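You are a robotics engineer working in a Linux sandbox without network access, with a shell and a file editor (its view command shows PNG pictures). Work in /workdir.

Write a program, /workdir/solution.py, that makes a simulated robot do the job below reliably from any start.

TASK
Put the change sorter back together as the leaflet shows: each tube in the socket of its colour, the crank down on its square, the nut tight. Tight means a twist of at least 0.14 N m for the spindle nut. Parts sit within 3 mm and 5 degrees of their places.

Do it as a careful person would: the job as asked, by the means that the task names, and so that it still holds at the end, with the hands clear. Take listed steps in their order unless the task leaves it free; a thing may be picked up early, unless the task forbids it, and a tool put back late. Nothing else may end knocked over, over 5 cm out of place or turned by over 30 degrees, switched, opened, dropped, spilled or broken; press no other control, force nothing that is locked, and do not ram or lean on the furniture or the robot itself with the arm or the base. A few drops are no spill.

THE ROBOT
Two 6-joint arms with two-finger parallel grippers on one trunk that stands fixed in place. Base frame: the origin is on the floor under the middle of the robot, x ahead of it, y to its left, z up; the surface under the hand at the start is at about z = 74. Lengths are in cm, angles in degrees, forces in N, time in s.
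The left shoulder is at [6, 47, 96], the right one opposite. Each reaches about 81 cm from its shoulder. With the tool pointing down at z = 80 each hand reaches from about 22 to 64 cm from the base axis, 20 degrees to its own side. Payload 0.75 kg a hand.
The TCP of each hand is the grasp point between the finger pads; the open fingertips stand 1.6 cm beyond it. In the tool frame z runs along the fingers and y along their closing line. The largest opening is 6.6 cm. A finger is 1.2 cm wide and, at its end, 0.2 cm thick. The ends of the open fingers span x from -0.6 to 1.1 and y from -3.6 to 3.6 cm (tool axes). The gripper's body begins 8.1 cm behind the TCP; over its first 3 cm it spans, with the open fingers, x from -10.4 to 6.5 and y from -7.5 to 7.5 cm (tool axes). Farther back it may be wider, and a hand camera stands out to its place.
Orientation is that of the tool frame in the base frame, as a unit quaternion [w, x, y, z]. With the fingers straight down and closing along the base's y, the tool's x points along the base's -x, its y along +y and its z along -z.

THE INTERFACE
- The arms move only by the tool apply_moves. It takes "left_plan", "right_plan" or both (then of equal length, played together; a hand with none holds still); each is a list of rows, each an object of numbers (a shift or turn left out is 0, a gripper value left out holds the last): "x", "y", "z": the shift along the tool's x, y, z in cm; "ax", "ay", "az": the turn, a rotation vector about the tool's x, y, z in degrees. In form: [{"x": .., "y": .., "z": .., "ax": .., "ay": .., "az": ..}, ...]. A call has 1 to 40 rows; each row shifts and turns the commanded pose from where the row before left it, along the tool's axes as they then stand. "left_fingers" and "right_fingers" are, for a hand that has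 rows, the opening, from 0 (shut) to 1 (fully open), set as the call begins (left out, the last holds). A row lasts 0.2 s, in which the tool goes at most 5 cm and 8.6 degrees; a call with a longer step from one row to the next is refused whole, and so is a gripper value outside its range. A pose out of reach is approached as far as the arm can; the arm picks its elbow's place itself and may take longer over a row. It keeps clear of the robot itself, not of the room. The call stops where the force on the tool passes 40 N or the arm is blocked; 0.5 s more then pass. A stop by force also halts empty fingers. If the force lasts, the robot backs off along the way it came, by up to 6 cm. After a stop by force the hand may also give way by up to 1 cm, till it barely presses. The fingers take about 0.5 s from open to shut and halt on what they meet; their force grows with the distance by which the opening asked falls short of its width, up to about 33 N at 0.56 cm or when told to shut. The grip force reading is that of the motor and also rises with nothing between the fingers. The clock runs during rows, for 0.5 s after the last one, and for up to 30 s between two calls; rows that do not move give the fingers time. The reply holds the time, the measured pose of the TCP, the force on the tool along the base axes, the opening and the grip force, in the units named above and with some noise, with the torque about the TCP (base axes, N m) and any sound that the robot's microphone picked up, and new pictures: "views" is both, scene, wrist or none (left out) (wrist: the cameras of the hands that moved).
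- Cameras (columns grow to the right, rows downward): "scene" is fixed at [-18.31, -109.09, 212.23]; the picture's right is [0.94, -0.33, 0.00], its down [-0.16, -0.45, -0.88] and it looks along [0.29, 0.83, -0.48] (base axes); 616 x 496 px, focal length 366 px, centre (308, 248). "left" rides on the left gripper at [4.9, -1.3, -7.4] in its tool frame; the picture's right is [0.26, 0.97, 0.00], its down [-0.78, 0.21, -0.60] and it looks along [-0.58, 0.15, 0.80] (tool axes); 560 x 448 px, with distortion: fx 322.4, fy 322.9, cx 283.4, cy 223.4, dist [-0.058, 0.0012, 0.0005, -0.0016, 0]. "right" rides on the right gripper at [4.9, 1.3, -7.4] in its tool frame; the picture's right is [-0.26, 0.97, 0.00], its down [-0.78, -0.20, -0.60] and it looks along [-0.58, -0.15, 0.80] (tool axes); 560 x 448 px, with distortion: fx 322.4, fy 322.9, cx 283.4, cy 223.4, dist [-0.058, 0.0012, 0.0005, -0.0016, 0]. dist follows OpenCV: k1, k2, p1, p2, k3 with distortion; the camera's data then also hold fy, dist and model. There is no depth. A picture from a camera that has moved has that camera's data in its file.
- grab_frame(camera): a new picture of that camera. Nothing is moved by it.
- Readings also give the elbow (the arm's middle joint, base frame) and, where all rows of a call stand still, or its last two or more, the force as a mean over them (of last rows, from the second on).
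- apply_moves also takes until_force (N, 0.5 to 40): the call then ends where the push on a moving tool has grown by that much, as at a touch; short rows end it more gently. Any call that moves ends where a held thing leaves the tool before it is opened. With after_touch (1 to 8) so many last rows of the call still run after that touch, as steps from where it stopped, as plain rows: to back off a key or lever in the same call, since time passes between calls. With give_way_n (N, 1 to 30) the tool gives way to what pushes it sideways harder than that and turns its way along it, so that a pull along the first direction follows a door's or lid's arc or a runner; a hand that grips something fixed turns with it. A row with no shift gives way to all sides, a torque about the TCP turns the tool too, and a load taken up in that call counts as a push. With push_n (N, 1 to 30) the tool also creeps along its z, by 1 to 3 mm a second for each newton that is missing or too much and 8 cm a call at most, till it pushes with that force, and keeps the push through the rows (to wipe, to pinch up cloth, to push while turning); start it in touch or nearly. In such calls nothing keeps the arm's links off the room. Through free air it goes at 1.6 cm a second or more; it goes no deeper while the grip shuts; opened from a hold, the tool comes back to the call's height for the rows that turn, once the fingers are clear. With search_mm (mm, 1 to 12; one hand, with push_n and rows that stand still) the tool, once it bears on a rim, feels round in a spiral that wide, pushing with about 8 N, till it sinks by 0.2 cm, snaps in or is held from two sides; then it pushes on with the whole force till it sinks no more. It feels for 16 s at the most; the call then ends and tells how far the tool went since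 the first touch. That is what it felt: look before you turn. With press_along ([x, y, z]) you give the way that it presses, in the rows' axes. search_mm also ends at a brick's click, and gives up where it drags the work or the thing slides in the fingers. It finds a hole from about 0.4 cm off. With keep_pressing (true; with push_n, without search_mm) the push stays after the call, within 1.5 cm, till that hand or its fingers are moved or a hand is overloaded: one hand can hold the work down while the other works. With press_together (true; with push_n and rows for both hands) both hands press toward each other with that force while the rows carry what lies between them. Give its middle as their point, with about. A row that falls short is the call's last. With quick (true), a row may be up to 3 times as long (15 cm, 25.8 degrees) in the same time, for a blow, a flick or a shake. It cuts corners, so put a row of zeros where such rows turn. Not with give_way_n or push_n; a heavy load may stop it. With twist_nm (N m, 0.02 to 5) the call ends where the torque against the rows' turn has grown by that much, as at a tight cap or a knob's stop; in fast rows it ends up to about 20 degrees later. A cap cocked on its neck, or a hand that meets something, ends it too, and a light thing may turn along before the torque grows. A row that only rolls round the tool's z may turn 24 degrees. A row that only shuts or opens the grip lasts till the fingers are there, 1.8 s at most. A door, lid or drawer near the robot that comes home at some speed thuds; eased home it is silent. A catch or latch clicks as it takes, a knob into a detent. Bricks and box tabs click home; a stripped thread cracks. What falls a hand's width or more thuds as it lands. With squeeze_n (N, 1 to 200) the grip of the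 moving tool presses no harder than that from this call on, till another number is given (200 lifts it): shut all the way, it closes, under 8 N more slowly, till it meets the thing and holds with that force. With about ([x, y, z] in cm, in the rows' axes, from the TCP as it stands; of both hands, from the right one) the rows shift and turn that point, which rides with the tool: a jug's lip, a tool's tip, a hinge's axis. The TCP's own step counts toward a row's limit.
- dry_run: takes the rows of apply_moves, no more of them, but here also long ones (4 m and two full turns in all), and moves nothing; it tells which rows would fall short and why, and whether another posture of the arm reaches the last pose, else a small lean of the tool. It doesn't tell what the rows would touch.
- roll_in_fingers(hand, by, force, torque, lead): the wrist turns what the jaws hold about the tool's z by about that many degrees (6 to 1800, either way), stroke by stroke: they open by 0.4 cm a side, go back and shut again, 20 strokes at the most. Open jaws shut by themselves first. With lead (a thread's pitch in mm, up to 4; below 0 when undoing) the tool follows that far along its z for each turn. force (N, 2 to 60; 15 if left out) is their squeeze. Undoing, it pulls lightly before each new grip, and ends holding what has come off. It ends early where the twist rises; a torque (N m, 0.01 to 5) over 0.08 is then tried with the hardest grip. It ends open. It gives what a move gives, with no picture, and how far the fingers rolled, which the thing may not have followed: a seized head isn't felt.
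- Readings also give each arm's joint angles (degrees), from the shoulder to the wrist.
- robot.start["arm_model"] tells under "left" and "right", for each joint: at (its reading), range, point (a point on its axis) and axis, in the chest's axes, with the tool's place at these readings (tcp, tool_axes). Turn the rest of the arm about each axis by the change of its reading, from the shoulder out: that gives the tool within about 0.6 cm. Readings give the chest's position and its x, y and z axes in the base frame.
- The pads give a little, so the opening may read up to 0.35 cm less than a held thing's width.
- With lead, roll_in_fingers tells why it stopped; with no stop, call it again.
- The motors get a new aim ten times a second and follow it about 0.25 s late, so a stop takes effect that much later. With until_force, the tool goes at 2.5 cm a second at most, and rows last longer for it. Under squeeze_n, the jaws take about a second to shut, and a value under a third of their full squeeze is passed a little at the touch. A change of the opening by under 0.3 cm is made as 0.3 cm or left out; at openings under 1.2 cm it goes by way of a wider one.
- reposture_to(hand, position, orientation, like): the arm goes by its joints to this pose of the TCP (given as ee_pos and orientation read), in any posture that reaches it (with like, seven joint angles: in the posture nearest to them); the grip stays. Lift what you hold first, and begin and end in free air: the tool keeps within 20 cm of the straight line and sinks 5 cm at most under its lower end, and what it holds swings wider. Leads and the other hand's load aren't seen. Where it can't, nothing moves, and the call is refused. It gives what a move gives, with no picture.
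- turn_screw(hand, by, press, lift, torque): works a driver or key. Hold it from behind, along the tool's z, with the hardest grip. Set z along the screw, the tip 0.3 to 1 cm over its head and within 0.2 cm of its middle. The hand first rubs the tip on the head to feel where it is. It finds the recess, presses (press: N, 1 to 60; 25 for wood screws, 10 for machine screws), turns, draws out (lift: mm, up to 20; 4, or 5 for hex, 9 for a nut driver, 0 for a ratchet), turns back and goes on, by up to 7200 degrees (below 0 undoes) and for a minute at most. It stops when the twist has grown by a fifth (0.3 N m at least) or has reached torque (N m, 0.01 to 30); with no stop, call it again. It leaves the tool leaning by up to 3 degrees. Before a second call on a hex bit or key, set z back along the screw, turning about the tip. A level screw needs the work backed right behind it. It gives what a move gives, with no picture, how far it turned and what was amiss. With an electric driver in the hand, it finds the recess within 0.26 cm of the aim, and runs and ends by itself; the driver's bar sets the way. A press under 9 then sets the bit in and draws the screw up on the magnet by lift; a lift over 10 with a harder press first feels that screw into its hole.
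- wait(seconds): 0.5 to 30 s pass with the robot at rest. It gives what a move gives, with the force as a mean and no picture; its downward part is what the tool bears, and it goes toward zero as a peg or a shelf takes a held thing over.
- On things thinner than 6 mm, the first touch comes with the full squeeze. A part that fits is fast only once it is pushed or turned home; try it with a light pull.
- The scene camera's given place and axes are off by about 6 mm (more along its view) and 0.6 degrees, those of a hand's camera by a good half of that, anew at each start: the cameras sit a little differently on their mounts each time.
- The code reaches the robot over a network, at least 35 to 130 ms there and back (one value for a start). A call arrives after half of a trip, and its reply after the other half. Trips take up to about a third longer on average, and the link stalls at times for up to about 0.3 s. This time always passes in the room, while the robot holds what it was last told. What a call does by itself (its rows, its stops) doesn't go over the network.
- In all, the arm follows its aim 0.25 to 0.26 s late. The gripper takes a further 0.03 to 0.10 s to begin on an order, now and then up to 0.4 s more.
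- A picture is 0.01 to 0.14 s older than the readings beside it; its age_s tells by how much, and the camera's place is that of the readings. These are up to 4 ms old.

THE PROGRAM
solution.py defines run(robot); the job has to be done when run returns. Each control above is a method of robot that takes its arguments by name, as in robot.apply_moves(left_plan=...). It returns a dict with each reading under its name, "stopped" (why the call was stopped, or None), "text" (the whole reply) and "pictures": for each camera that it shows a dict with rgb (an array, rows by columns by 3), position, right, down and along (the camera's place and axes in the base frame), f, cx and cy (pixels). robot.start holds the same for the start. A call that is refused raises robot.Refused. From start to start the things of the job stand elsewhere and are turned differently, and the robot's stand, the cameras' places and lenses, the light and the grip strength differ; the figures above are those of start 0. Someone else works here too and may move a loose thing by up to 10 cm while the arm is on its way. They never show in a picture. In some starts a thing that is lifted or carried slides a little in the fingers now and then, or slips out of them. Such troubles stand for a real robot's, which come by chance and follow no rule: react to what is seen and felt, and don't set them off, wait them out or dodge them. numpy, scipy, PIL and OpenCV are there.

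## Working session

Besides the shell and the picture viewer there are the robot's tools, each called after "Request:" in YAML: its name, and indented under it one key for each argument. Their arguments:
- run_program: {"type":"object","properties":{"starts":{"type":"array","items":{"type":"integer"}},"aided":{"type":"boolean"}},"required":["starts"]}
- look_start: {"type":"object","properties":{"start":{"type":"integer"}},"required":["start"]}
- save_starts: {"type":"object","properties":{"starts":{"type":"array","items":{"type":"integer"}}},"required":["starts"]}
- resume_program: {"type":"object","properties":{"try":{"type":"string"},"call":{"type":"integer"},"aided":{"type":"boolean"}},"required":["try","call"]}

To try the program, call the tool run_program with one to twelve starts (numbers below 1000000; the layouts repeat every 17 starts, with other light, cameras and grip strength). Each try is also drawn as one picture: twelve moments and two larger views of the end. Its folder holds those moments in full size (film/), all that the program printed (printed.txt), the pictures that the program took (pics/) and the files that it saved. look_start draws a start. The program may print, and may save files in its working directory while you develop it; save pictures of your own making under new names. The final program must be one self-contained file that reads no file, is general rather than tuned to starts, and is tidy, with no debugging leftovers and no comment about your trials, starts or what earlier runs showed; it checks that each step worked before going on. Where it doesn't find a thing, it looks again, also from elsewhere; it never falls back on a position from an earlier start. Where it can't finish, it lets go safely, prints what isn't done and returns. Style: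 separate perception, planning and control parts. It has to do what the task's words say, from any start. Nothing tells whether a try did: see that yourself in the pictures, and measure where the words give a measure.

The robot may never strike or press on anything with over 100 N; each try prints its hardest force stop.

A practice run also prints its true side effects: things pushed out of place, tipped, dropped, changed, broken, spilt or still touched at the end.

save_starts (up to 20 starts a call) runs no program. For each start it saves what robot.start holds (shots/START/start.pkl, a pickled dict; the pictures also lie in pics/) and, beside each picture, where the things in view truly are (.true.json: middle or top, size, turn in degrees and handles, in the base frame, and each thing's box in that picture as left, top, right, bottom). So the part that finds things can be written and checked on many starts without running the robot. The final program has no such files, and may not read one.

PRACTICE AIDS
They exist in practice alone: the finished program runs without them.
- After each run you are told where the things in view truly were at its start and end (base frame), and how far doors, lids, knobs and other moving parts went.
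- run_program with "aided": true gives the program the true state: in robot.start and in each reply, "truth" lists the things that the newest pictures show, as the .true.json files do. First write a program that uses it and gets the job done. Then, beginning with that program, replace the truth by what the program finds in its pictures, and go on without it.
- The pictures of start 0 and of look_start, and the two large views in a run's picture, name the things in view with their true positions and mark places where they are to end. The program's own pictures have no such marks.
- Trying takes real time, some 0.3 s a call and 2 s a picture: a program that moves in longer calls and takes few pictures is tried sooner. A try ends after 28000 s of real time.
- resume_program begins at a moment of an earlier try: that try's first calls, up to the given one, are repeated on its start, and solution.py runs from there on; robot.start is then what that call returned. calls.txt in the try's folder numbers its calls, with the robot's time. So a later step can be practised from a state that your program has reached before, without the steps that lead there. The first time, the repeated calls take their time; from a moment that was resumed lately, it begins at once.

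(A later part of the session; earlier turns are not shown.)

```bash
cd /workdir && cat src/e_planning.py src/f_control.py
```

```text
# =============================================================================
# Planning
# =============================================================================

APPROACH = 7.0      # how far behind a grasp the hand stops to look
LIFT = 4.0          # how far a part is lifted from where it stood
HOVER = 1.2         # how far above its first touch a part is held to be looked at
OPEN_ROOM = 2.2     # how far from everything a hand stays while it travels
STROKE_WORTH = 800  # the cost of a stroke, times its span

# The spans of distance, and of angle from the vertical, from which to look.
ViewStyle = namedtuple('ViewStyle', 'distances slants may_stay')
SURVEY_VIEW = ViewStyle((38, 46), (0, 30), False)
CLOSE_VIEW = ViewStyle((22, 36), (5, 35), False)
SIDE_VIEW = ViewStyle((20, 42), (35, 75), True)

# offset: how the part's frame is turned, by its symmetry or by tipping it, for the grasp;
# passing: a pose in the air, and the transfer by which the other hand takes the part on from there.
Transfer = namedtuple('Transfer', 'cost hand grasp offset seat passing', defaults=[None] * 5)
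NO_TRANSFER = Transfer(np.inf)


class Obstacles:
    """The table, and the bodies and balls that a hand has to keep clear of."""

    def __init__(self, table, bodies, balls=None):
        self.table, self.bodies, self.balls = table, bodies, balls

    def clearance(self, centres, radii):
        """Least gap, up to 3 cm, that each set of balls leaves to the obstacles."""
        points = centres.reshape(-1, 3)
        radii = np.broadcast_to(radii, centres.shape[:-1]).ravel()
        gaps = np.minimum(points[:, 2] - self.table + 0.4 - radii, 3.0)
        for shape, pose in self.bodies:
            local = transform(inverse(pose), points)
            near = np.flatnonzero(((local > shape.low - 3 - radii[:, None])
                                   & (local < shape.high + 3 + radii[:, None])).all(1))
            gaps[near] = np.minimum(gaps[near], shape.distance(local[near]) - radii[near])
        if self.balls is not None:
            for centre, radius in zip(*self.balls):
                gaps = np.minimum(gaps, np.linalg.norm(points - centre, axis=1) - radii - radius - 3.0)
        return gaps.reshape(centres.shape[:-1]).min(-1)

    def hides(self, points, eye):
        """Which of the points something hides from the eye."""
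        rays = unit(eye - points)
        hidden = np.zeros(len(points), bool)
        for shape, pose in self.bodies:
            local = transform(inverse(pose), np.vstack([points + 0.5 * rays, eye]))
            hidden |= shape.hides(local[:-1], local[-1])
        if self.balls is not None:
            offsets = self.balls[0][:, None] - points
            along = np.clip((offsets * rays).sum(2), 0, np.linalg.norm(eye - points, axis=1))
            misses = np.linalg.norm(offsets - along[..., None] * rays, axis=2)
            hidden |= (misses < self.balls[1][:, None] + 0.4).any(0)
        return hidden

    def arm_clearance(self, linkage, joints, carried):
        return self.clearance(*linkage.balls(joints, carried))


def equivalents(pose, period):
    """The pose turned about its z by each multiple of the period."""
    return pose @ turn('z', np.arange(0, 360, period))


def station_costs(linkage, grasps, poses, rise, obstacles=None, letting_go=False, leeway=0.0):
    """Cost of each grasp (rows) on a part at each pose (columns), with the way to and from it.

    It is high near the ends of the arm's reach and near obstacles, and infinite beyond the leeway.
    """
    tools = poses[None] @ np.array([grasp.pose for grasp in grasps])[:, None]
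    joints = linkage.solve(np.array([tools, tools @ shift(z=-2.5), tools @ shift(z=-APPROACH), shift(z=rise) @ tools]))
    margin = np.minimum(joint_margin(joints) + 10 * leeway, 2 * (spare_reach(joints) + leeway))
    costs = np.where(margin > 0.3, 12 / (np.maximum(margin, 0) + 1) + (joints[..., 3] / 90) ** 2, np.inf).max(0)
    if obstacles is not None:
        openings = np.array([release_opening(grasp.width) if letting_go else grasp.opening for grasp in grasps])
        for opening in np.unique(openings):
            chosen = np.isfinite(costs) & (openings == opening)[:, None]
            room = obstacles.arm_clearance(linkage, joints[:, chosen], hand_balls(opening)).min(0)
            costs[chosen] += np.where(room + leeway > 0.02, 4 * np.maximum(1 - room / 0.8, 0) ** 2, np.inf)
    return costs


def release_opening(width):
    return max(width + 0.6, 1.3)


def rise_over(seat):
    """How far above its place a part is held to be looked at."""
    return max([ledge.height for ledge in seat.ledges], default=0) + HOVER


def seat_costs(linkage, grasps, host, seat, obstacles=None, leeway=0.0):
    """Cost of each grasp (rows) at each of a seat's equal places (columns).

    Also the span of the clockwise stroke that is best made from there, which is none without a thread.
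    """
    lowest = seat.slide - seat.thread
    targets = equivalents(host @ seat.pose @ shift(z=lowest), seat.turns)
    costs = station_costs(linkage, grasps, targets, rise_over(seat) - lowest, obstacles, True, leeway)
    if not seat.thread:
        return costs, np.zeros_like(costs)
    spans = np.arange(0, 181, seat.turns)
    worst = np.maximum.accumulate([np.roll(costs, span // seat.turns, 1) for span in spans])[spans >= 40]
    totals = STROKE_WORTH / spans[spans >= 40, None, None] + 2 * worst
    return totals.min(0), spans[spans >= 40][totals.argmin(0)]


def cheapest(transfers):
    return min([NO_TRANSFER, *transfers], key=lambda transfer: transfer.cost)


def plan_picks(linkage, part, pose, obstacles, tips=(0,)):
    """The ways, best first, in which a hand can pick a part up, tipping it by one of the tips."""
    offsets = np.concatenate(equivalents(about((0, 0, STRIP_LEVEL), turn('x', tips))[:, None], part.symmetry))
    costs = station_costs(linkage, part.grasps, pose @ offsets, LIFT, obstacles) + lean_of(offsets) / 2
    picks = [Transfer(row.min() / 2 + grasp.cost, linkage.hand, grasp, offsets[row.argmin()])
             for grasp, row in zip(part.grasps, costs) if np.isfinite(row.min())]
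    return sorted(picks, key=lambda pick: pick.cost)


def plan_transfer(linkages, part, pose, host, seat, obstacles, tips=(0,)):
    """The best hand and grasp to take a part from its pose to a seat."""
    transfers = []
    for linkage in linkages:
        picks = plan_picks(linkage, part, pose, obstacles, tips)
        if picks:
            costs = seat_costs(linkage, [pick.grasp for pick in picks], host, seat, obstacles)[0].min(1)
            transfers += [pick._replace(cost=pick.cost + cost, seat=seat) for pick, cost in zip(picks, costs)]
    return cheapest(transfers)


def hand_gaps(first, second):
    """The gap that two hands leave between them, for each first (rows) and each second grasp (columns)."""
    balls = hand_balls(3.0, coarse=True)
    these, those = (transform(np.array([grasp.pose for grasp in grasps]), balls[:, :3]) for grasps in (first, second))
    return np.array([(np.linalg.norm(those[:, :, None] - centres, axis=3) - balls[:, 3:] - balls[:, 3]).min((1, 2))
                     for centres in these])


def plan_passing(linkages, part, pose, host, seat, obstacles, tips=(0,)):
    """A transfer in which one hand picks a part up and passes it to the other."""
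    meetings = np.concatenate([equivalents(shift(x, y, obstacles.table + 17), ROUND)
                               for x, y in product((24, 30), (-8, 0, 8))])
    transfers = []
    for giver, taker in permutations(linkages):
        picks = plan_picks(giver, part, pose, obstacles, tips)[:60]
        ends = seat_costs(taker, part.grasps, host, seat, obstacles)[0].min(1) + [grasp.cost for grasp in part.grasps]
        if not picks:
            continue
        gives, takes = [pick.grasp for pick in picks], [part.grasps[i] for i in np.argsort(ends)[:60]]
        totals = ((station_costs(giver, gives, meetings, 0) + [[pick.cost] for pick in picks])[:, None]
                  + station_costs(taker, takes, meetings, LIFT) + np.sort(ends)[:60, None]
                  + np.where(hand_gaps(gives, takes) > 3.0, 0, np.inf)[..., None])
        for i, j, k in zip(*np.unravel_index(np.argsort(totals, None)[:300], totals.shape)):
            held = giver.solve(meetings[k] @ gives[i].pose)
            beside = Obstacles(obstacles.table, obstacles.bodies, giver.balls(held, hand_balls(0, coarse=True)))
            coming = taker.solve(meetings[k] @ takes[j].pose @ shift(z=-APPROACH))
            if (beside.arm_clearance(taker, coming, hand_balls(takes[j].opening)) > OPEN_ROOM + 0.4
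                    and obstacles.clearance(transform(meetings[k], part.shape.samples), 0) > OPEN_ROOM + 0.6):
                second = Transfer(0, taker.hand, takes[j], np.eye(4), seat)
                transfers.append(picks[i]._replace(cost=totals[i, j, k], seat=seat, passing=(meetings[k], second)))
                break
    return cheapest(transfers)


def free_spots(part, obstacles, random):
    """Some poses on the table, in its frame, where a part can stand with room all round."""
    spots = np.array([(x, y, 0) for x in np.arange(27, 56, 2.0) for y in np.arange(-42, 43, 2.0)])
    extent = np.linalg.norm(part.shape.samples[:, :2], axis=1).max()
    room = Obstacles(0, obstacles.bodies).clearance((spots + [0, 0, obstacles.table + 1])[:, None], extent + 1)
    return shift(*random.permutation(spots[room > 2.0])[:70].T)


def plan_relay(linkages, part, pose, host, seat, obstacles, random):
    """A transfer to a spot on the table from which a second one reaches the seat."""
    table = shift(z=obstacles.table)
    spots = equivalents(free_spots(part, obstacles, random)[:, None], ROUND)
    legs = np.full((2, spots.shape[0] * spots.shape[1]), np.inf)
    for linkage in linkages:
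        ends = (station_costs(linkage, part.grasps, equivalents(pose, part.symmetry), LIFT, obstacles),
                seat_costs(linkage, part.grasps, host, seat, obstacles)[0])
        for leg, end in zip(legs, ends):
            costs = end.min(1) + [grasp.cost for grasp in part.grasps]
            chosen = [i for i in np.argsort(costs)[:40] if np.isfinite(costs[i])]
            if chosen:
                middle = station_costs(linkage, [part.grasps[i] for i in chosen], table @ np.concatenate(spots), LIFT)
                np.minimum(leg, (middle + costs[chosen, None]).min(0), out=leg)
    totals = legs.reshape(2, len(spots), -1, part.symmetry // ROUND).min(2).sum(0)
    best = NO_TRANSFER
    for i in np.argsort(totals.min(1))[:8]:
        spot = spots[i, totals[i].argmin()]
        first = plan_transfer(linkages, part, pose, table, Seat('table', spot, part.symmetry), obstacles)
        cost = max(first.cost, plan_transfer(linkages, part, table @ spot, host, seat, obstacles).cost)
        if cost < best.cost:
            best = first._replace(cost=cost)
    return best


def plan_righting(linkages, part, pose, obstacles, random):
    """A transfer that sets a fallen part down upright or, if it is squat, so nearly that it drops onto its foot."""
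    spots = np.concatenate(equivalents(free_spots(part, obstacles, random)[:12, None], 30))
    stances = part.shape.resting([0, 20, -20, 35, -35, 50, -50] if part.shape.high[2] < 4 else [0])
    places, transfers = np.concatenate([spots @ stance for stance in stances]), []
    for linkage in linkages:
        for pick in plan_picks(linkage, part, pose, obstacles):
            costs = station_costs(linkage, [pick.grasp], shift(z=obstacles.table) @ places, LIFT, obstacles, True)[0]
            costs += pick.cost + lean_of(places) / 15
            transfers.append(pick._replace(cost=costs.min(), seat=Seat('table', places[costs.argmin()], 360)))
    return cheapest(transfers)


def plan_set_down(linkage, part, grasp, obstacles, random):
    """A seat on the table for a part that is held by this grasp."""
    seats = [Seat('table', spot, ROUND) for spot in free_spots(part, obstacles, random)[:30]]
    return min(seats, default=None,
               key=lambda seat: seat_costs(linkage, [grasp], shift(z=obstacles.table), seat, obstacles)[0].min())


def plan_route(linkage, start, goal, carried, obstacles):
    """Way points in joint angles that lead clear of the obstacles to the goal, or None."""
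    def room(first, second):
        return obstacles.arm_clearance(linkage, linkage.line(first, second, 1.5, 5.0), carried).min()

    def gateways(joints):
        """Postures in the open that are easily reached from this one."""
        tool, here = linkage.tool(joints), obstacles.arm_clearance(linkage, joints, carried)
        inward = unit(SHOULDER[linkage.hand][:2] - tool[:2, 3])
        options = linkage.solve(np.array([shift(*(back * inward), up) @ tool @ shift(z=-draw)
                                          for up, back, draw in product((0, 3, 7, 12, 18, 26), (0, 7, 16), (0, 6))]))
        options[0] = joints
        options = options[joint_margin(options) > min(joint_margin(joints) - 0.1, 1)]
        options = options[obstacles.arm_clearance(linkage, options, carried) > OPEN_ROOM + 0.2]
        return [option for option in options if room(joints, option) > min(here - 0.35, 1.5)]

    routes = [[out, into] for out, into in product(gateways(start), gateways(goal))]
    routes.sort(key=lambda route: np.linalg.norm(np.diff([start, *route, goal], axis=0)[:, :5], axis=1).sum())
    routes = routes[:20] + routes[20::5] + [[out, resting_joints(linkage), into] for out, into in routes[::11]]
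    for route in routes:
        if all(room(first, second) > OPEN_ROOM for first, second in zip(route, route[1:])):
            return route + [goal]
    return None


def resting_joints(linkage):
    return linkage.solve(shift(24, 48 * SIDE[linkage.hand], 108) @ DOWN)


def plan_view(linkage, joints, lens, points, weights, style, obstacles, random, across=None):
    """Joint angles, best first, at which the hand's camera sees the most of the points.

    With across, the place of another camera, views that cross its line of sight are preferred.
    """
    count, middle = 5000, np.average(points, 0, weights)
    aims = points[random.choice(len(points), count, p=weights / weights.sum())]
    aims += random.uniform(0, 1, (count, 1)) * (middle - aims)
    cameras = (shift(*aims.T) @ turn('z', random.uniform(0, 360, count))
               @ turn('y', 180 - random.uniform(*style.slants, count))
               @ turn('z', random.uniform(0, 360, count))
               @ shift(z=-random.uniform(*style.distances, count))
               @ turn('x', random.uniform(-18, 4, count)))
    mount = CAMERA_MOUNT[linkage.hand]
    angles = linkage.solve(cameras @ inverse(mount))
    usable = (joint_margin(angles) > 8) & (cameras[:, 0, 3] > 22) & (np.abs(cameras[:, 1, 3]) < 58)
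    usable[usable] = obstacles.arm_clearance(linkage, angles[usable], hand_balls(FULL_OPENING)) > 2.9
    angles = angles[usable]
    if style.may_stay and obstacles.arm_clearance(linkage, joints, hand_balls(FULL_OPENING)) > 2.0:
        angles = np.vstack([angles, joints])
    cameras = linkage.tool(angles) @ mount

    sights = cameras[:, None, :3, 3] - points
    ranges = np.linalg.norm(sights, axis=2)
    slants = np.degrees(np.arccos(sights[..., 2] / ranges))
    fingers = lens.cover([(inverse(mount), FULL_OPENING)], 12)
    worth = (weights * lens.sees(transform(inverse(cameras), points), fingers, 15)
             * np.minimum(style.distances[0] / ranges, 1) * (slants < style.slants[1] + 18))
    travel = np.abs(angles - joints).max(1, initial=0)
    ease = np.where(travel > 0, 1 - travel / 500, 1.2)
    if across is not None:
        crossing = np.cross(unit(cameras[:, :3, 3] - middle), unit(across - middle))
        ease *= 0.3 + np.linalg.norm(crossing, axis=1)
    scores = {i: ease[i] * (worth[i] * ~obstacles.hides(points, cameras[i, :3, 3])).sum()
              for i in np.argsort(-worth.sum(1) * ease)[:60]}
    return [angles[i] for i in sorted(scores, key=scores.get, reverse=True)[:6]]


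# =============================================================================
# Control
# =============================================================================

HARDEST = 200       # the squeeze that sets the fingers no limit


class Trouble(Exception):
    """A step did not go as planned, and may be tried again."""


class Defeat(Exception):
    """The job cannot be finished."""


class Arm:
    """Drives one soft arm in joint angles, making up for its sag and its friction."""

    SAG = np.array([0, 1.3, 0.5, 0, 0, 0])
    FRICTION = np.array([0.25, 0.3, 0.3, 0.2, 0.25, 0.2])
    LOADED_FRICTION = np.array([0, 0.5, 0.25, 0, 0, 0])
    MOST_LAG = np.array([1.0, 0.4])
    COMMAND_LOW = np.array([-174, -103, 15, -174, -104, -174])
    COMMAND_HIGH = np.array([174, 69.8, 177, 174, 125, 174])

    def __init__(self, robot, hand, on_reply):
        self.robot, self.hand, self.on_reply = robot, hand, on_reply
        self.nominal = Linkage(hand)
        # By joint: what its sag and its friction differ from the model, and the covariance of the two.
        self.lags = np.zeros((6, 2))
        self.lag_spread = np.tile(np.diag([0.3, 0.15]) ** 2, (6, 1, 1))
        self.reply = robot.start
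        self.command = self.joints = read_joints(hand, robot.start)

    def note(self, reply):
        self.reply, self.joints = reply, read_joints(self.hand, reply)
        self.opening = reply[self.hand + '_gripper_width']
        self.on_reply(reply)

    def _command_for(self, joints, heading=0):
        loads = joint_loads(joints)
        sag = self.SAG * loads + self.lags[:, 0]
        friction = self.FRICTION + self.LOADED_FRICTION * np.abs(loads) + self.lags[:, 1]
        return np.clip(joints - sag + friction * heading, self.COMMAND_LOW, self.COMMAND_HIGH)

    def _learn(self, start, goal, heading):
        """Corrects each moved joint's sag and friction by where it came to rest."""
        travel, miss, stretch = np.abs(goal - start), self.joints - goal, self.nominal.stretch(goal)
        # A nearly straight arm stops short of stretching out, which tells nothing about its joints.
        miss -= np.interp(goal[2], [40, 55], [1, 0]) * (miss @ stretch) * stretch
        self.lag_spread += np.diag([0.2, 0.06]) ** 2 * min(travel[:5].max() / 40 + 0.004, 1)
        for joint in np.flatnonzero(np.abs(heading) == 1):
            row, spread = np.array([1, -heading[joint]]), self.lag_spread[joint]
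            gain = spread @ row / (row @ spread @ row + 0.17 ** 2)
            self.lags[joint] = np.clip(self.lags[joint] + gain * np.clip(miss[joint], -1, 1), -self.MOST_LAG, self.MOST_LAG)
            self.lag_spread[joint] -= np.outer(gain, row @ spread)

    def take_over(self):
        """Sets the commanded pose outright, to where it holds the arm as it stands."""
        self.command = self._command_for(self.joints)
        pose = self.nominal.tool(self.command)
        orientation = np.roll(Rotation.from_matrix(pose[:3, :3]).as_quat(), 1)
        try:
            self.note(self.robot.reposture_to(hand=self.hand, position=pose[:3, 3].tolist(),
                                              orientation=orientation.tolist()))
        except self.robot.Refused:
            self.command = self.joints

    def _rows_to(self, command):
        """Rows from the last commanded pose to this one."""
        rows = []
        for joints in self.nominal.line(self.command, command, 4.8, 8.3):
            twist = pose_twist(inverse(self.nominal.tool(self.command)) @ self.nominal.tool(joints))
            values = np.r_[twist[:3], np.degrees(twist[3:])].tolist()
            rows.append(dict(zip(('x', 'y', 'z', 'ax', 'ay', 'az'), values)))
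            self.command = joints
        return rows

    def _send(self, rows, **options):
        for first in range(0, len(rows), 40):
            last = first + 40 >= len(rows)
            chosen = {key: value for key, value in options.items() if last or key != 'views'}
            try:
                self.note(self.robot.apply_moves(**{self.hand + '_plan': rows[first:first + 40]}, **chosen))
                stop = self.reply['stopped'] or ('out of reach' in self.reply['text'] and 'a row fell short')
            except self.robot.Refused as refusal:
                stop = refusal
            if stop:
                self.take_over()
                raise Trouble(f'the {self.hand} arm was stopped ({stop})')

    def follow(self, path, dwell=1, learn=True, relax=True, **options):
        """Moves through these joint angles, one to a row, then eases off so that no joint creeps on."""
        start, rows, heading = self.joints, [], np.zeros(6)
        for previous, joints in zip([start, *path], path):
            heading = np.clip(heading + (joints - previous) / 0.12, -1, 1)
            rows += self._rows_to(self._command_for(joints, heading))
        rows += [{}] * dwell
        if relax:
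            rows += self._rows_to(self._command_for(path[-1]))
        self._send(rows, **options)
        if learn:
            self._learn(start, path[-1], heading)

    def hold(self, rows=1, **options):
        """Stands still for some rows."""
        self._send([{}] * rows, **options)

    def set_fingers(self, opening, **options):
        self.hold(3, **{self.hand + '_fingers': min(opening / FULL_OPENING, 1.0)}, **options)

    def shut(self, squeeze=HARDEST):
        self.set_fingers(0, squeeze_n=squeeze)

    def twist(self):
        """The torque about the vertical on the tool, with the joints' friction in it."""
        return self.reply[self.hand + '_wrist_torque'][2]
```

```bash
cd /workdir && cat src/g_workbench.py src/h_delivery.py
```

```text
# =============================================================================
# Control: both arms, with their cameras, among the parts
# =============================================================================

class Workbench:
    """Looks, and moves either hand clear of everything that is known to be on the table."""

    LEAFLET = Shape(9, Box((70, 100), (-60, 18), (0, 27), GLASS))
    CALIBRATION_LOOKS, SURVEY_VIEWS = 8, 30

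    def __init__(self, robot):
        self.robot = robot
        self.world = World(robot.start)
        self.vision = Vision(self.world, robot.start)
        self.arms = {hand: Arm(robot, hand, self.world.read) for hand in HANDS}
        self.random = np.random.default_rng(1)
        self.looks = 0
        self.wary = True        # whether to keep above wherever a missing part might stand

    def held(self, hand):
        return [name for name in self.world.parts() if self.world.holders[name] == hand]

    def missing(self):
        return [name for name in PARTS if not self.world.knows(name)]

    def obstacles(self, hand=None, without=(), ahead=()):
        """What may be in the way of a hand, with the postures ahead of the other; with no hand, the things alone."""
        world, table = self.world, self.world.pose('table')
        bodies = [(PARTS[name].shape, world.pose(name)) for name in world.parts()
                  if name not in without and world.holders[name] != hand]
        bodies += [(self.LEAFLET, table), (PLINTH, np.eye(4))]
        if self.missing() and self.wary:
            height = max(PARTS[name].shape.high[2] for name in self.missing()) + 0.5
            bodies.append((Shape(9, Box((17, 95), (-70, 70), (0, height), GLASS)), table))
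            bodies += [(Shape(9, Box(*zip(PARTS[name].shape.low, PARTS[name].shape.high), GLASS)), pose)
                       for name, pose in self.vision.last_poses.items() if name in self.missing()]
        balls = None
        if hand:
            other = OTHER_HAND[hand]
            postures = np.vstack([world.joints[other], *ahead])
            centres, radii = world.linkages[other].balls(postures, hand_balls(world.openings[other], coarse=True))
            balls = np.concatenate(centres), np.tile(radii, len(postures))
        return Obstacles(table[2, 3], bodies, balls)

    def carried(self, hand, opening=None):
        """Balls, in the tool's axes, that cover a hand and what it holds."""
        balls = [hand_balls(max(opening or 0, self.world.openings[hand]))]
        for name in self.held(hand):
            points = transform(self.world.pose(name, hand), PARTS[name].shape.samples)
            balls.append(np.c_[points, np.full(len(points), 0.2)])
        return np.vstack(balls)

    def look(self, *hands):
        """Takes and reads pictures; returns the names of the parts that were seen."""
        reply = self.robot.apply_moves(views='wrist', **{hand + '_plan': [{}] for hand in hands})
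        for arm in self.arms.values():
            arm.note(reply)
        for name in self.held('left') + self.held('right'):
            self.world.loosen(name, self.world.play(name, 0.04))
        self.pictures = [self.vision.develop(hand, reply['pictures'][hand]) for hand in hands]
        self.looks += 1
        if self.looks <= self.CALIBRATION_LOOKS:
            for picture in self.pictures:
                self.vision.calibrate(picture)
        return self.vision.update(self.pictures)

    def make_way(self, hand, postures):
        """Sends the other arm to rest if it is near any of these postures."""
        if self.crowded(hand, postures):
            self.rest(OTHER_HAND[hand])

    def crowded(self, hand, joints):
        other_arm = Obstacles(0, [], self.obstacles(hand).balls)
        return other_arm.arm_clearance(self.world.linkages[hand], joints, self.carried(hand)).min() < 1.0

    def travel(self, hand, goal, opening=None, yield_way=True):
        """Takes an arm round the obstacles to these joint angles; tells if there was a way."""
        arm, linkage = self.arms[hand], self.world.linkages[hand]
        route = None
        if not self.crowded(hand, goal):
            route = plan_route(linkage, arm.joints, goal, self.carried(hand, opening), self.obstacles(hand))
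        if route is None:
            return yield_way and self.rest(OTHER_HAND[hand]) and self.travel(hand, goal, opening, False)
        path = []
        for leg, (first, second) in enumerate(zip([arm.joints, *route], route)):
            if np.abs(second - first).max() > 0.01:
                line = linkage.line(first, second, 2.2 if leg in (0, len(route) - 1) else 4.2, 7.4)
                path += [(first + line[0]) / 2, *line[:-1], (np.vstack([first, line])[-2] + second) / 2, second]
        fingers = {} if opening is None or self.held(hand) else {hand + '_fingers': opening / FULL_OPENING}
        arm.follow(path or [goal], **fingers)
        return True

    def rest(self, hand):
        return self.travel(hand, resting_joints(self.world.linkages[hand]), yield_way=False)

    def line_to(self, hand, pose, step):
        """Joint angles that take a tool straight to a pose."""
        start = self.world.pose(hand)
        twist = pose_twist(inverse(start) @ pose)
        count = int(np.max(np.divide(gap(start, pose), [step, 3 * step]))) + 1
        return self.reach(hand, np.array([start @ twist_pose(twist * (i + 1) / count) for i in range(count)]))

    def reach(self, hand, tools, tolerance=0.4):
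        """Joint angles that bring a tool this near to each of the poses."""
        linkage = self.world.linkages[hand]
        path = np.clip(linkage.solve(tools, JOINT_LOW[2]), JOINT_LOW - 4, JOINT_HIGH + 1)
        if np.linalg.norm((linkage.tool(path) - tools)[..., :3, 3], axis=-1).max() > tolerance:
            raise Trouble(f'the {hand} hand cannot reach far enough')
        return path

    def back_off(self, hand):
        """Draws a hand back along its fingers, or as nearly so as it can."""
        tools = self.world.pose(hand) @ shift(z=-np.arange(1, APPROACH + 0.1))
        self.arms[hand].follow(self.reach(hand, tools, np.inf))

    def glide(self, hand, pose, step=1.5, **options):
        self.arms[hand].follow(self.line_to(hand, pose, step), **options)

    def settle(self, hand, pose, tolerance, point=(0, 0, 0), tries=3):
        """Glides to a pose, and corrects until a point of the tool is near enough its place."""
        for _ in range(tries):
            self.glide(hand, pose)
            if gap(pose @ shift(*point), self.world.pose(hand) @ shift(*point))[0] < tolerance:
                break

    def view(self, hand, points, weights, style, across=None, opening=FULL_OPENING, ahead=()):
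        """Brings a hand's camera to where it sees the points; tells if it got there."""
        here = self.arms[hand].joints
        views = plan_view(self.world.linkages[hand], here, self.vision.lenses[hand],
                          points, weights, style, self.obstacles(hand, ahead=ahead), self.random, across)
        return any(np.allclose(joints, here) or self.travel(hand, joints, opening, False) for joints in views)

    def points_on(self, name, count):
        points = transform(self.world.pose(name), PARTS[name].shape.samples)
        return points[::len(points) // count + 1]

    def inspect(self, hand, name, style=CLOSE_VIEW):
        """Looks closely at a part; tells if it was seen."""
        points = self.points_on(name, 80)
        return self.view(hand, points, np.ones(len(points)), style) and name in self.look(hand)

    def lose(self, name):
        """Forgets where a part is."""
        note('lose', name)
        poses = {each: self.world.pose(each) for each in self.world.parts()}
        self.world.forget(name)
        self.vision.last_poses.update({each: pose for each, pose in poses.items() if not self.world.knows(each)})
        self.vision.misses[name] = 0

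    def coverage(self, picture, spots):
        """How well, from 0 to 1, a picture would show a part that stood on each of the spots."""
        camera = self.world.pose(picture.hand + ' camera')
        local = transform(inverse(camera), np.array([spots, spots + [0, 0, 5]]))
        ranges = np.linalg.norm(local[0], axis=1)
        return (picture.lens.sees(local, picture.cover, 25).all(0) * np.minimum(45 / ranges, 1) ** 2
                * (camera[2, 3] - spots[:, 2] > 0.66 * ranges) * ~self.obstacles().hides(spots, camera[:3, 3]))

    def survey(self, least_views=0):
        """Looks over the table from changing places until every part on it is accounted for."""
        world = self.world
        spots = TABLE_SPOTS + [0, 0, TABLE_LEVEL + 1.5]
        spots = spots[self.LEAFLET.distance(TABLE_SPOTS) > 0]
        coverage = np.zeros(len(spots))
        for count in range(self.SURVEY_VIEWS):
            for name in world.parts():
                if self.vision.misses[name] >= 2 and world.holders[name] == 'table':
                    self.lose(name)
            if count >= least_views and not self.missing():
                return
            weights = 0.3 ** coverage
            for name, pose in self.vision.last_poses.items():
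                if name in self.missing():
                    weights = np.where(np.linalg.norm(spots[:, :2] - pose[:2, 3], axis=1) < 14,
                                       13 * 0.3 ** coverage, weights)
            shares = {hand: weights * np.interp(spots[:, 1] * SIDE[hand], [-16, 0], [1e-6, 1]) for hand in HANDS}
            if count % 3 == 0:
                hand = max(HANDS, key=lambda hand: shares[hand].sum() / (5 if self.held(hand) else 1))
                self.rest(OTHER_HAND[hand])
            self.view(hand, spots, shares[hand], SURVEY_VIEW, opening=FULL_OPENING - 1.2 * (count % 2))
            self.look(hand)
            coverage += self.coverage(self.pictures[0], spots) + 0.15 * shares[hand] / shares[hand].max()
        raise Defeat('not found: ' + ', '.join(self.missing()))


# =============================================================================
# Control: setting a part into its seat
# =============================================================================

def grasp_on(world, name):
    """The grasp by which a part is now held."""
    hand = world.holders[name]
    return Grasp(world.pose(hand, name), world.openings[hand], FULL_OPENING, 0)


class Station:
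    """A hand at work on a part over its seat, with the other camera watching. Heights count from the seat."""

    def __init__(self, bench, name, seat, grasps):
        """Chooses the best of each hand's grasps, and of the seat's equal places."""
        self.bench, self.world, self.name, self.seat = bench, bench.world, name, seat
        choices = []
        for hand, options in grasps.items():
            costs, spans = seat_costs(self.world.linkages[hand], options, self.world.pose(seat.host), seat,
                                      bench.obstacles(without=[name]), leeway=0.3)
            choices += [(costs[i, j], hand, options[i], spans[i, j], j) for i, j in enumerate(costs.argmin(1))]
        self.cost, self.hand, self.grasp, self.span, index = min(choices, key=lambda choice: choice[0] + choice[2].cost)
        self.place = equivalents(seat.pose, seat.turns)[index]
        self.arm, self.linkage = bench.arms[self.hand], self.world.linkages[self.hand]
        self.cameras = (self.hand,) if seat.host == 'table' else HANDS
        note('station', name, seat.host, self.hand, self.cost, self.span)

    def frame(self):
        return self.world.pose(self.seat.host) @ self.place

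    def grip(self):
        """The pose of the tool in the part's frame."""
        return self.grasp.pose

    def tool_at(self, height, aside=np.eye(4)):
        """The pose of the tool that holds the part at this height, and so far from over its place."""
        return self.frame() @ shift(z=height) @ aside @ self.grip()

    def offset(self):
        """The part's pose, seen from its place."""
        return inverse(self.frame()) @ self.world.pose(self.name)

    def height(self):
        return self.offset()[2, 3]

    def ahead(self):
        """Postures that the arm is going to take."""
        low = self.tool_at(self.seat.slide, turn('z', -np.arange(0, self.span + 1, 15)))
        return self.linkage.solve(np.array([self.tool_at(rise_over(self.seat)), *low, *(low @ shift(z=-APPROACH))]))

    def watch(self):
        """Brings the other camera to where it sees the seat and the part, most of all its outer ends."""
        if self.seat.host == 'table':
            return
        own, base = PARTS[self.name].shape.samples, self.bench.points_on('base', 90)
        radii = np.linalg.norm(own[:, :2], axis=1)
        own = own[self.bench.random.choice(len(own), 50, p=radii ** 8 / (radii ** 8).sum())]
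        own = transform(self.frame() @ shift(z=self.seat.ledges[-1].height + 0.5), own)
        nearness = 1 / (3 + np.linalg.norm(base - self.frame()[:3, 3], axis=1)) ** 2
        weights = np.r_[np.full(len(own), 1 / len(own)), nearness / nearness.sum()]
        self.bench.view(OTHER_HAND[self.hand], np.vstack([own, base]), weights, SIDE_VIEW,
                        self.world.pose(self.hand + ' camera')[:3, 3], ahead=self.ahead())

    def look(self, slide):
        """Looks at the part and the base, which a slide of that length may have nudged."""
        self.world.loosen('base', on_table(slide / 3, slide))
        self.bench.look(*self.cameras)
        if self.bench.vision.misses['base'] >= 2:
            raise Trouble('the base is not where it was')


class Delivery(Station):
    """Takes a held part to a seat and sets it in."""

    # The way onto a ledge: the share of the lead, the height over it, the share of the tilt, the press in N.
    LANDING = [(1, 0.2, 1, 0), (1, 0, 1, 0), (0.3, -0.05, 1, 0.4), (-0.3, -0.1, 1, 0.7),
               (-1.2, -0.15, 1, 0.9), (-0.6, -0.2, 0.5, 0.9), (0, -0.3, 0, 0.8)]
    LEAD = 0.17
    TRIES = 8

    def __init__(self, bench, name, seat):
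        super().__init__(bench, name, seat, {bench.world.holders[name]: [grasp_on(bench.world, name)]})

    def grip(self):
        return self.world.pose(self.hand, self.name)

    def is_past(self, ledge):
        corners = transform(self.offset(), np.pad(ledge.corners, [(0, 0), (0, 1)]))
        return corners[:, 2].max() < ledge.height - 0.25

    def look(self, slide):
        """Looks at the part, which may have slid that far in the fingers."""
        self.world.loosen(self.name, self.world.play(self.name, slide, slide / 4))
        super().look(slide)

    def pressing(self, tool, force):
        """Joint angles at which the tool presses the part down with this force."""
        joints = self.bench.reach(self.hand, tool)
        return joints + force * self.linkage.bend(joints, self.world.pose(self.name)[:3, 3])

    def approach(self):
        """Carries the part over its seat and brings the other camera to watch."""
        bench, hover = self.bench, rise_over(self.seat)
        stops = self.linkage.solve(np.array([self.tool_at(hover + rise) for rise in np.arange(HOVER, 11)]))
        room = bench.obstacles(without=[self.name]).arm_clearance(self.linkage, stops, bench.carried(self.hand))
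        bench.make_way(self.hand, self.ahead())
        best = (np.minimum(room, OPEN_ROOM + 0.3) - 9 * (joint_margin(stops) < 0)).argmax()
        if not bench.travel(self.hand, stops[best]):
            raise Trouble(f'no way to the seat of the {self.name}')
        self.watch()
        self.look(0.1)
        bench.glide(self.hand, self.tool_at(hover))
        self.look(0.03)

    def lower(self, height):
        """Lets the part down along its guides, a stretch at a time."""
        while self.height() > height + 2.4:
            before = self.height()
            self.bench.glide(self.hand, self.tool_at(max(before - 2.4, height + 1.0)), 0.5, learn=False)
            self.look(0.08)
            note('lower', self.name, pose_twist(self.offset()))
            if self.height() > before - 0.3:
                raise Trouble(f'the {self.name} jams')

    def land(self, ledge):
        """Feels the part past a ledge: its low edge goes in first and is drawn against its side."""
        bench, turns = self.bench, self.seat.turns
        ways = turn('z', np.arange(turns / 2, 360, turns))[:, :3, 0]
        outward = ways[(ways @ inverse(self.frame())[:3] @ np.r_[SHOULDER[self.hand], 1]).argmin()] * (ledge.tilt != 0)
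        for attempt in range(self.TRIES):
            stray = twist_pose(bench.random.normal(size=6) * min(attempt, 4) * [0.035, 0.035, 0, 0, 0, 0.006])

            def tool(lead, rise, tilt):
                turning = tilt * ledge.tilt * np.cross(outward, [0, 0, 1]) + [0, 0, lead * ledge.swing * (-1) ** attempt]
                aside = twist_pose(np.r_[lead * self.LEAD * outward, np.radians(turning)])
                return self.tool_at(ledge.height + rise, stray @ aside)

            bench.settle(self.hand, tool(1, 0.5, 1), 0.15, self.world.pose(self.name, self.hand)[:3, 3], 2)
            note('aimed', self.name, pose_twist(self.offset()))
            self.arm.follow([self.pressing(tool(*row[:3]), row[3]) for row in self.LANDING], learn=False)
            self.look(0.08)
            note('landed', self.name, attempt, pose_twist(self.offset()), self.height() - ledge.height, self.is_past(ledge))
            if self.is_past(ledge):
                return
            self.rise_to(ledge.height + 0.8)
            self.look(0.05)
        raise Trouble(f'the {self.name} does not go in')

    def insert(self):
        """Takes the part past each ledge and down to its seat."""
        for ledge in self.seat.ledges:
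            if not self.is_past(ledge):
                self.lower(ledge.height)
                self.land(ledge)
        self.lower(self.seat.slide)
        home = self.tool_at(min(self.seat.slide, self.height()))
        self.arm.follow([*self.bench.line_to(self.hand, home, 0.5), self.pressing(home, 0.6)], learn=False)
        note('home', self.name, pose_twist(self.offset()))
        if self.seat.thread:
            self.start_thread()

    def start_thread(self):
        """Gives the nut a first stroke, pressing it down, and tries with a light pull whether it has caught."""
        self.arm.shut(8)
        turns = turn('z', -np.linspace(0, self.span, int(self.span / 4)))
        self.arm.follow([self.pressing(tool, 1.5) for tool in self.tool_at(0, turns)], learn=False)
        self.bench.glide(self.hand, self.tool_at(0.8, turns[-1]), 0.4, learn=False)
        self.look(0.15)
        note('pulled', pose_twist(self.offset()))
        if not self.is_past(self.seat.ledges[0]):
            raise Trouble('the thread has not caught')
        self.bench.glide(self.hand, self.tool_at(self.height(), turns[-1]), learn=False)

    def release(self):
        """Lets go of the part and draws the hand back."""
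        self.place = self.place @ turn('z', yaw_of(self.offset()))
        self.arm.set_fingers(release_opening(self.arm.opening) + 0.2)
        self.expect(max(self.height(), 0))
        self.bench.back_off(self.hand)

    def expect(self, drop=0.0):
        """Takes it that the part has gone into its place from this height."""
        if self.seat.host == 'table':
            tilt = lean_of(self.place)
            self.world.put(self.name, 'table', upright(self.place), on_table(0.3 + tilt / 50, 3 + tilt / 5))
        else:
            self.world.put(self.name, self.seat.host, self.place,
                           covariance((0.05, 0.05, 0.12 + drop / 3), (0.8, 0.8, 2)))
        self.bench.vision.misses[self.name] = 0

    def rise_to(self, height):
        rise = max(height - self.height(), 0.5)
        self.bench.glide(self.hand, shift(z=rise) @ self.world.pose(self.hand), 0.6, learn=False)
```

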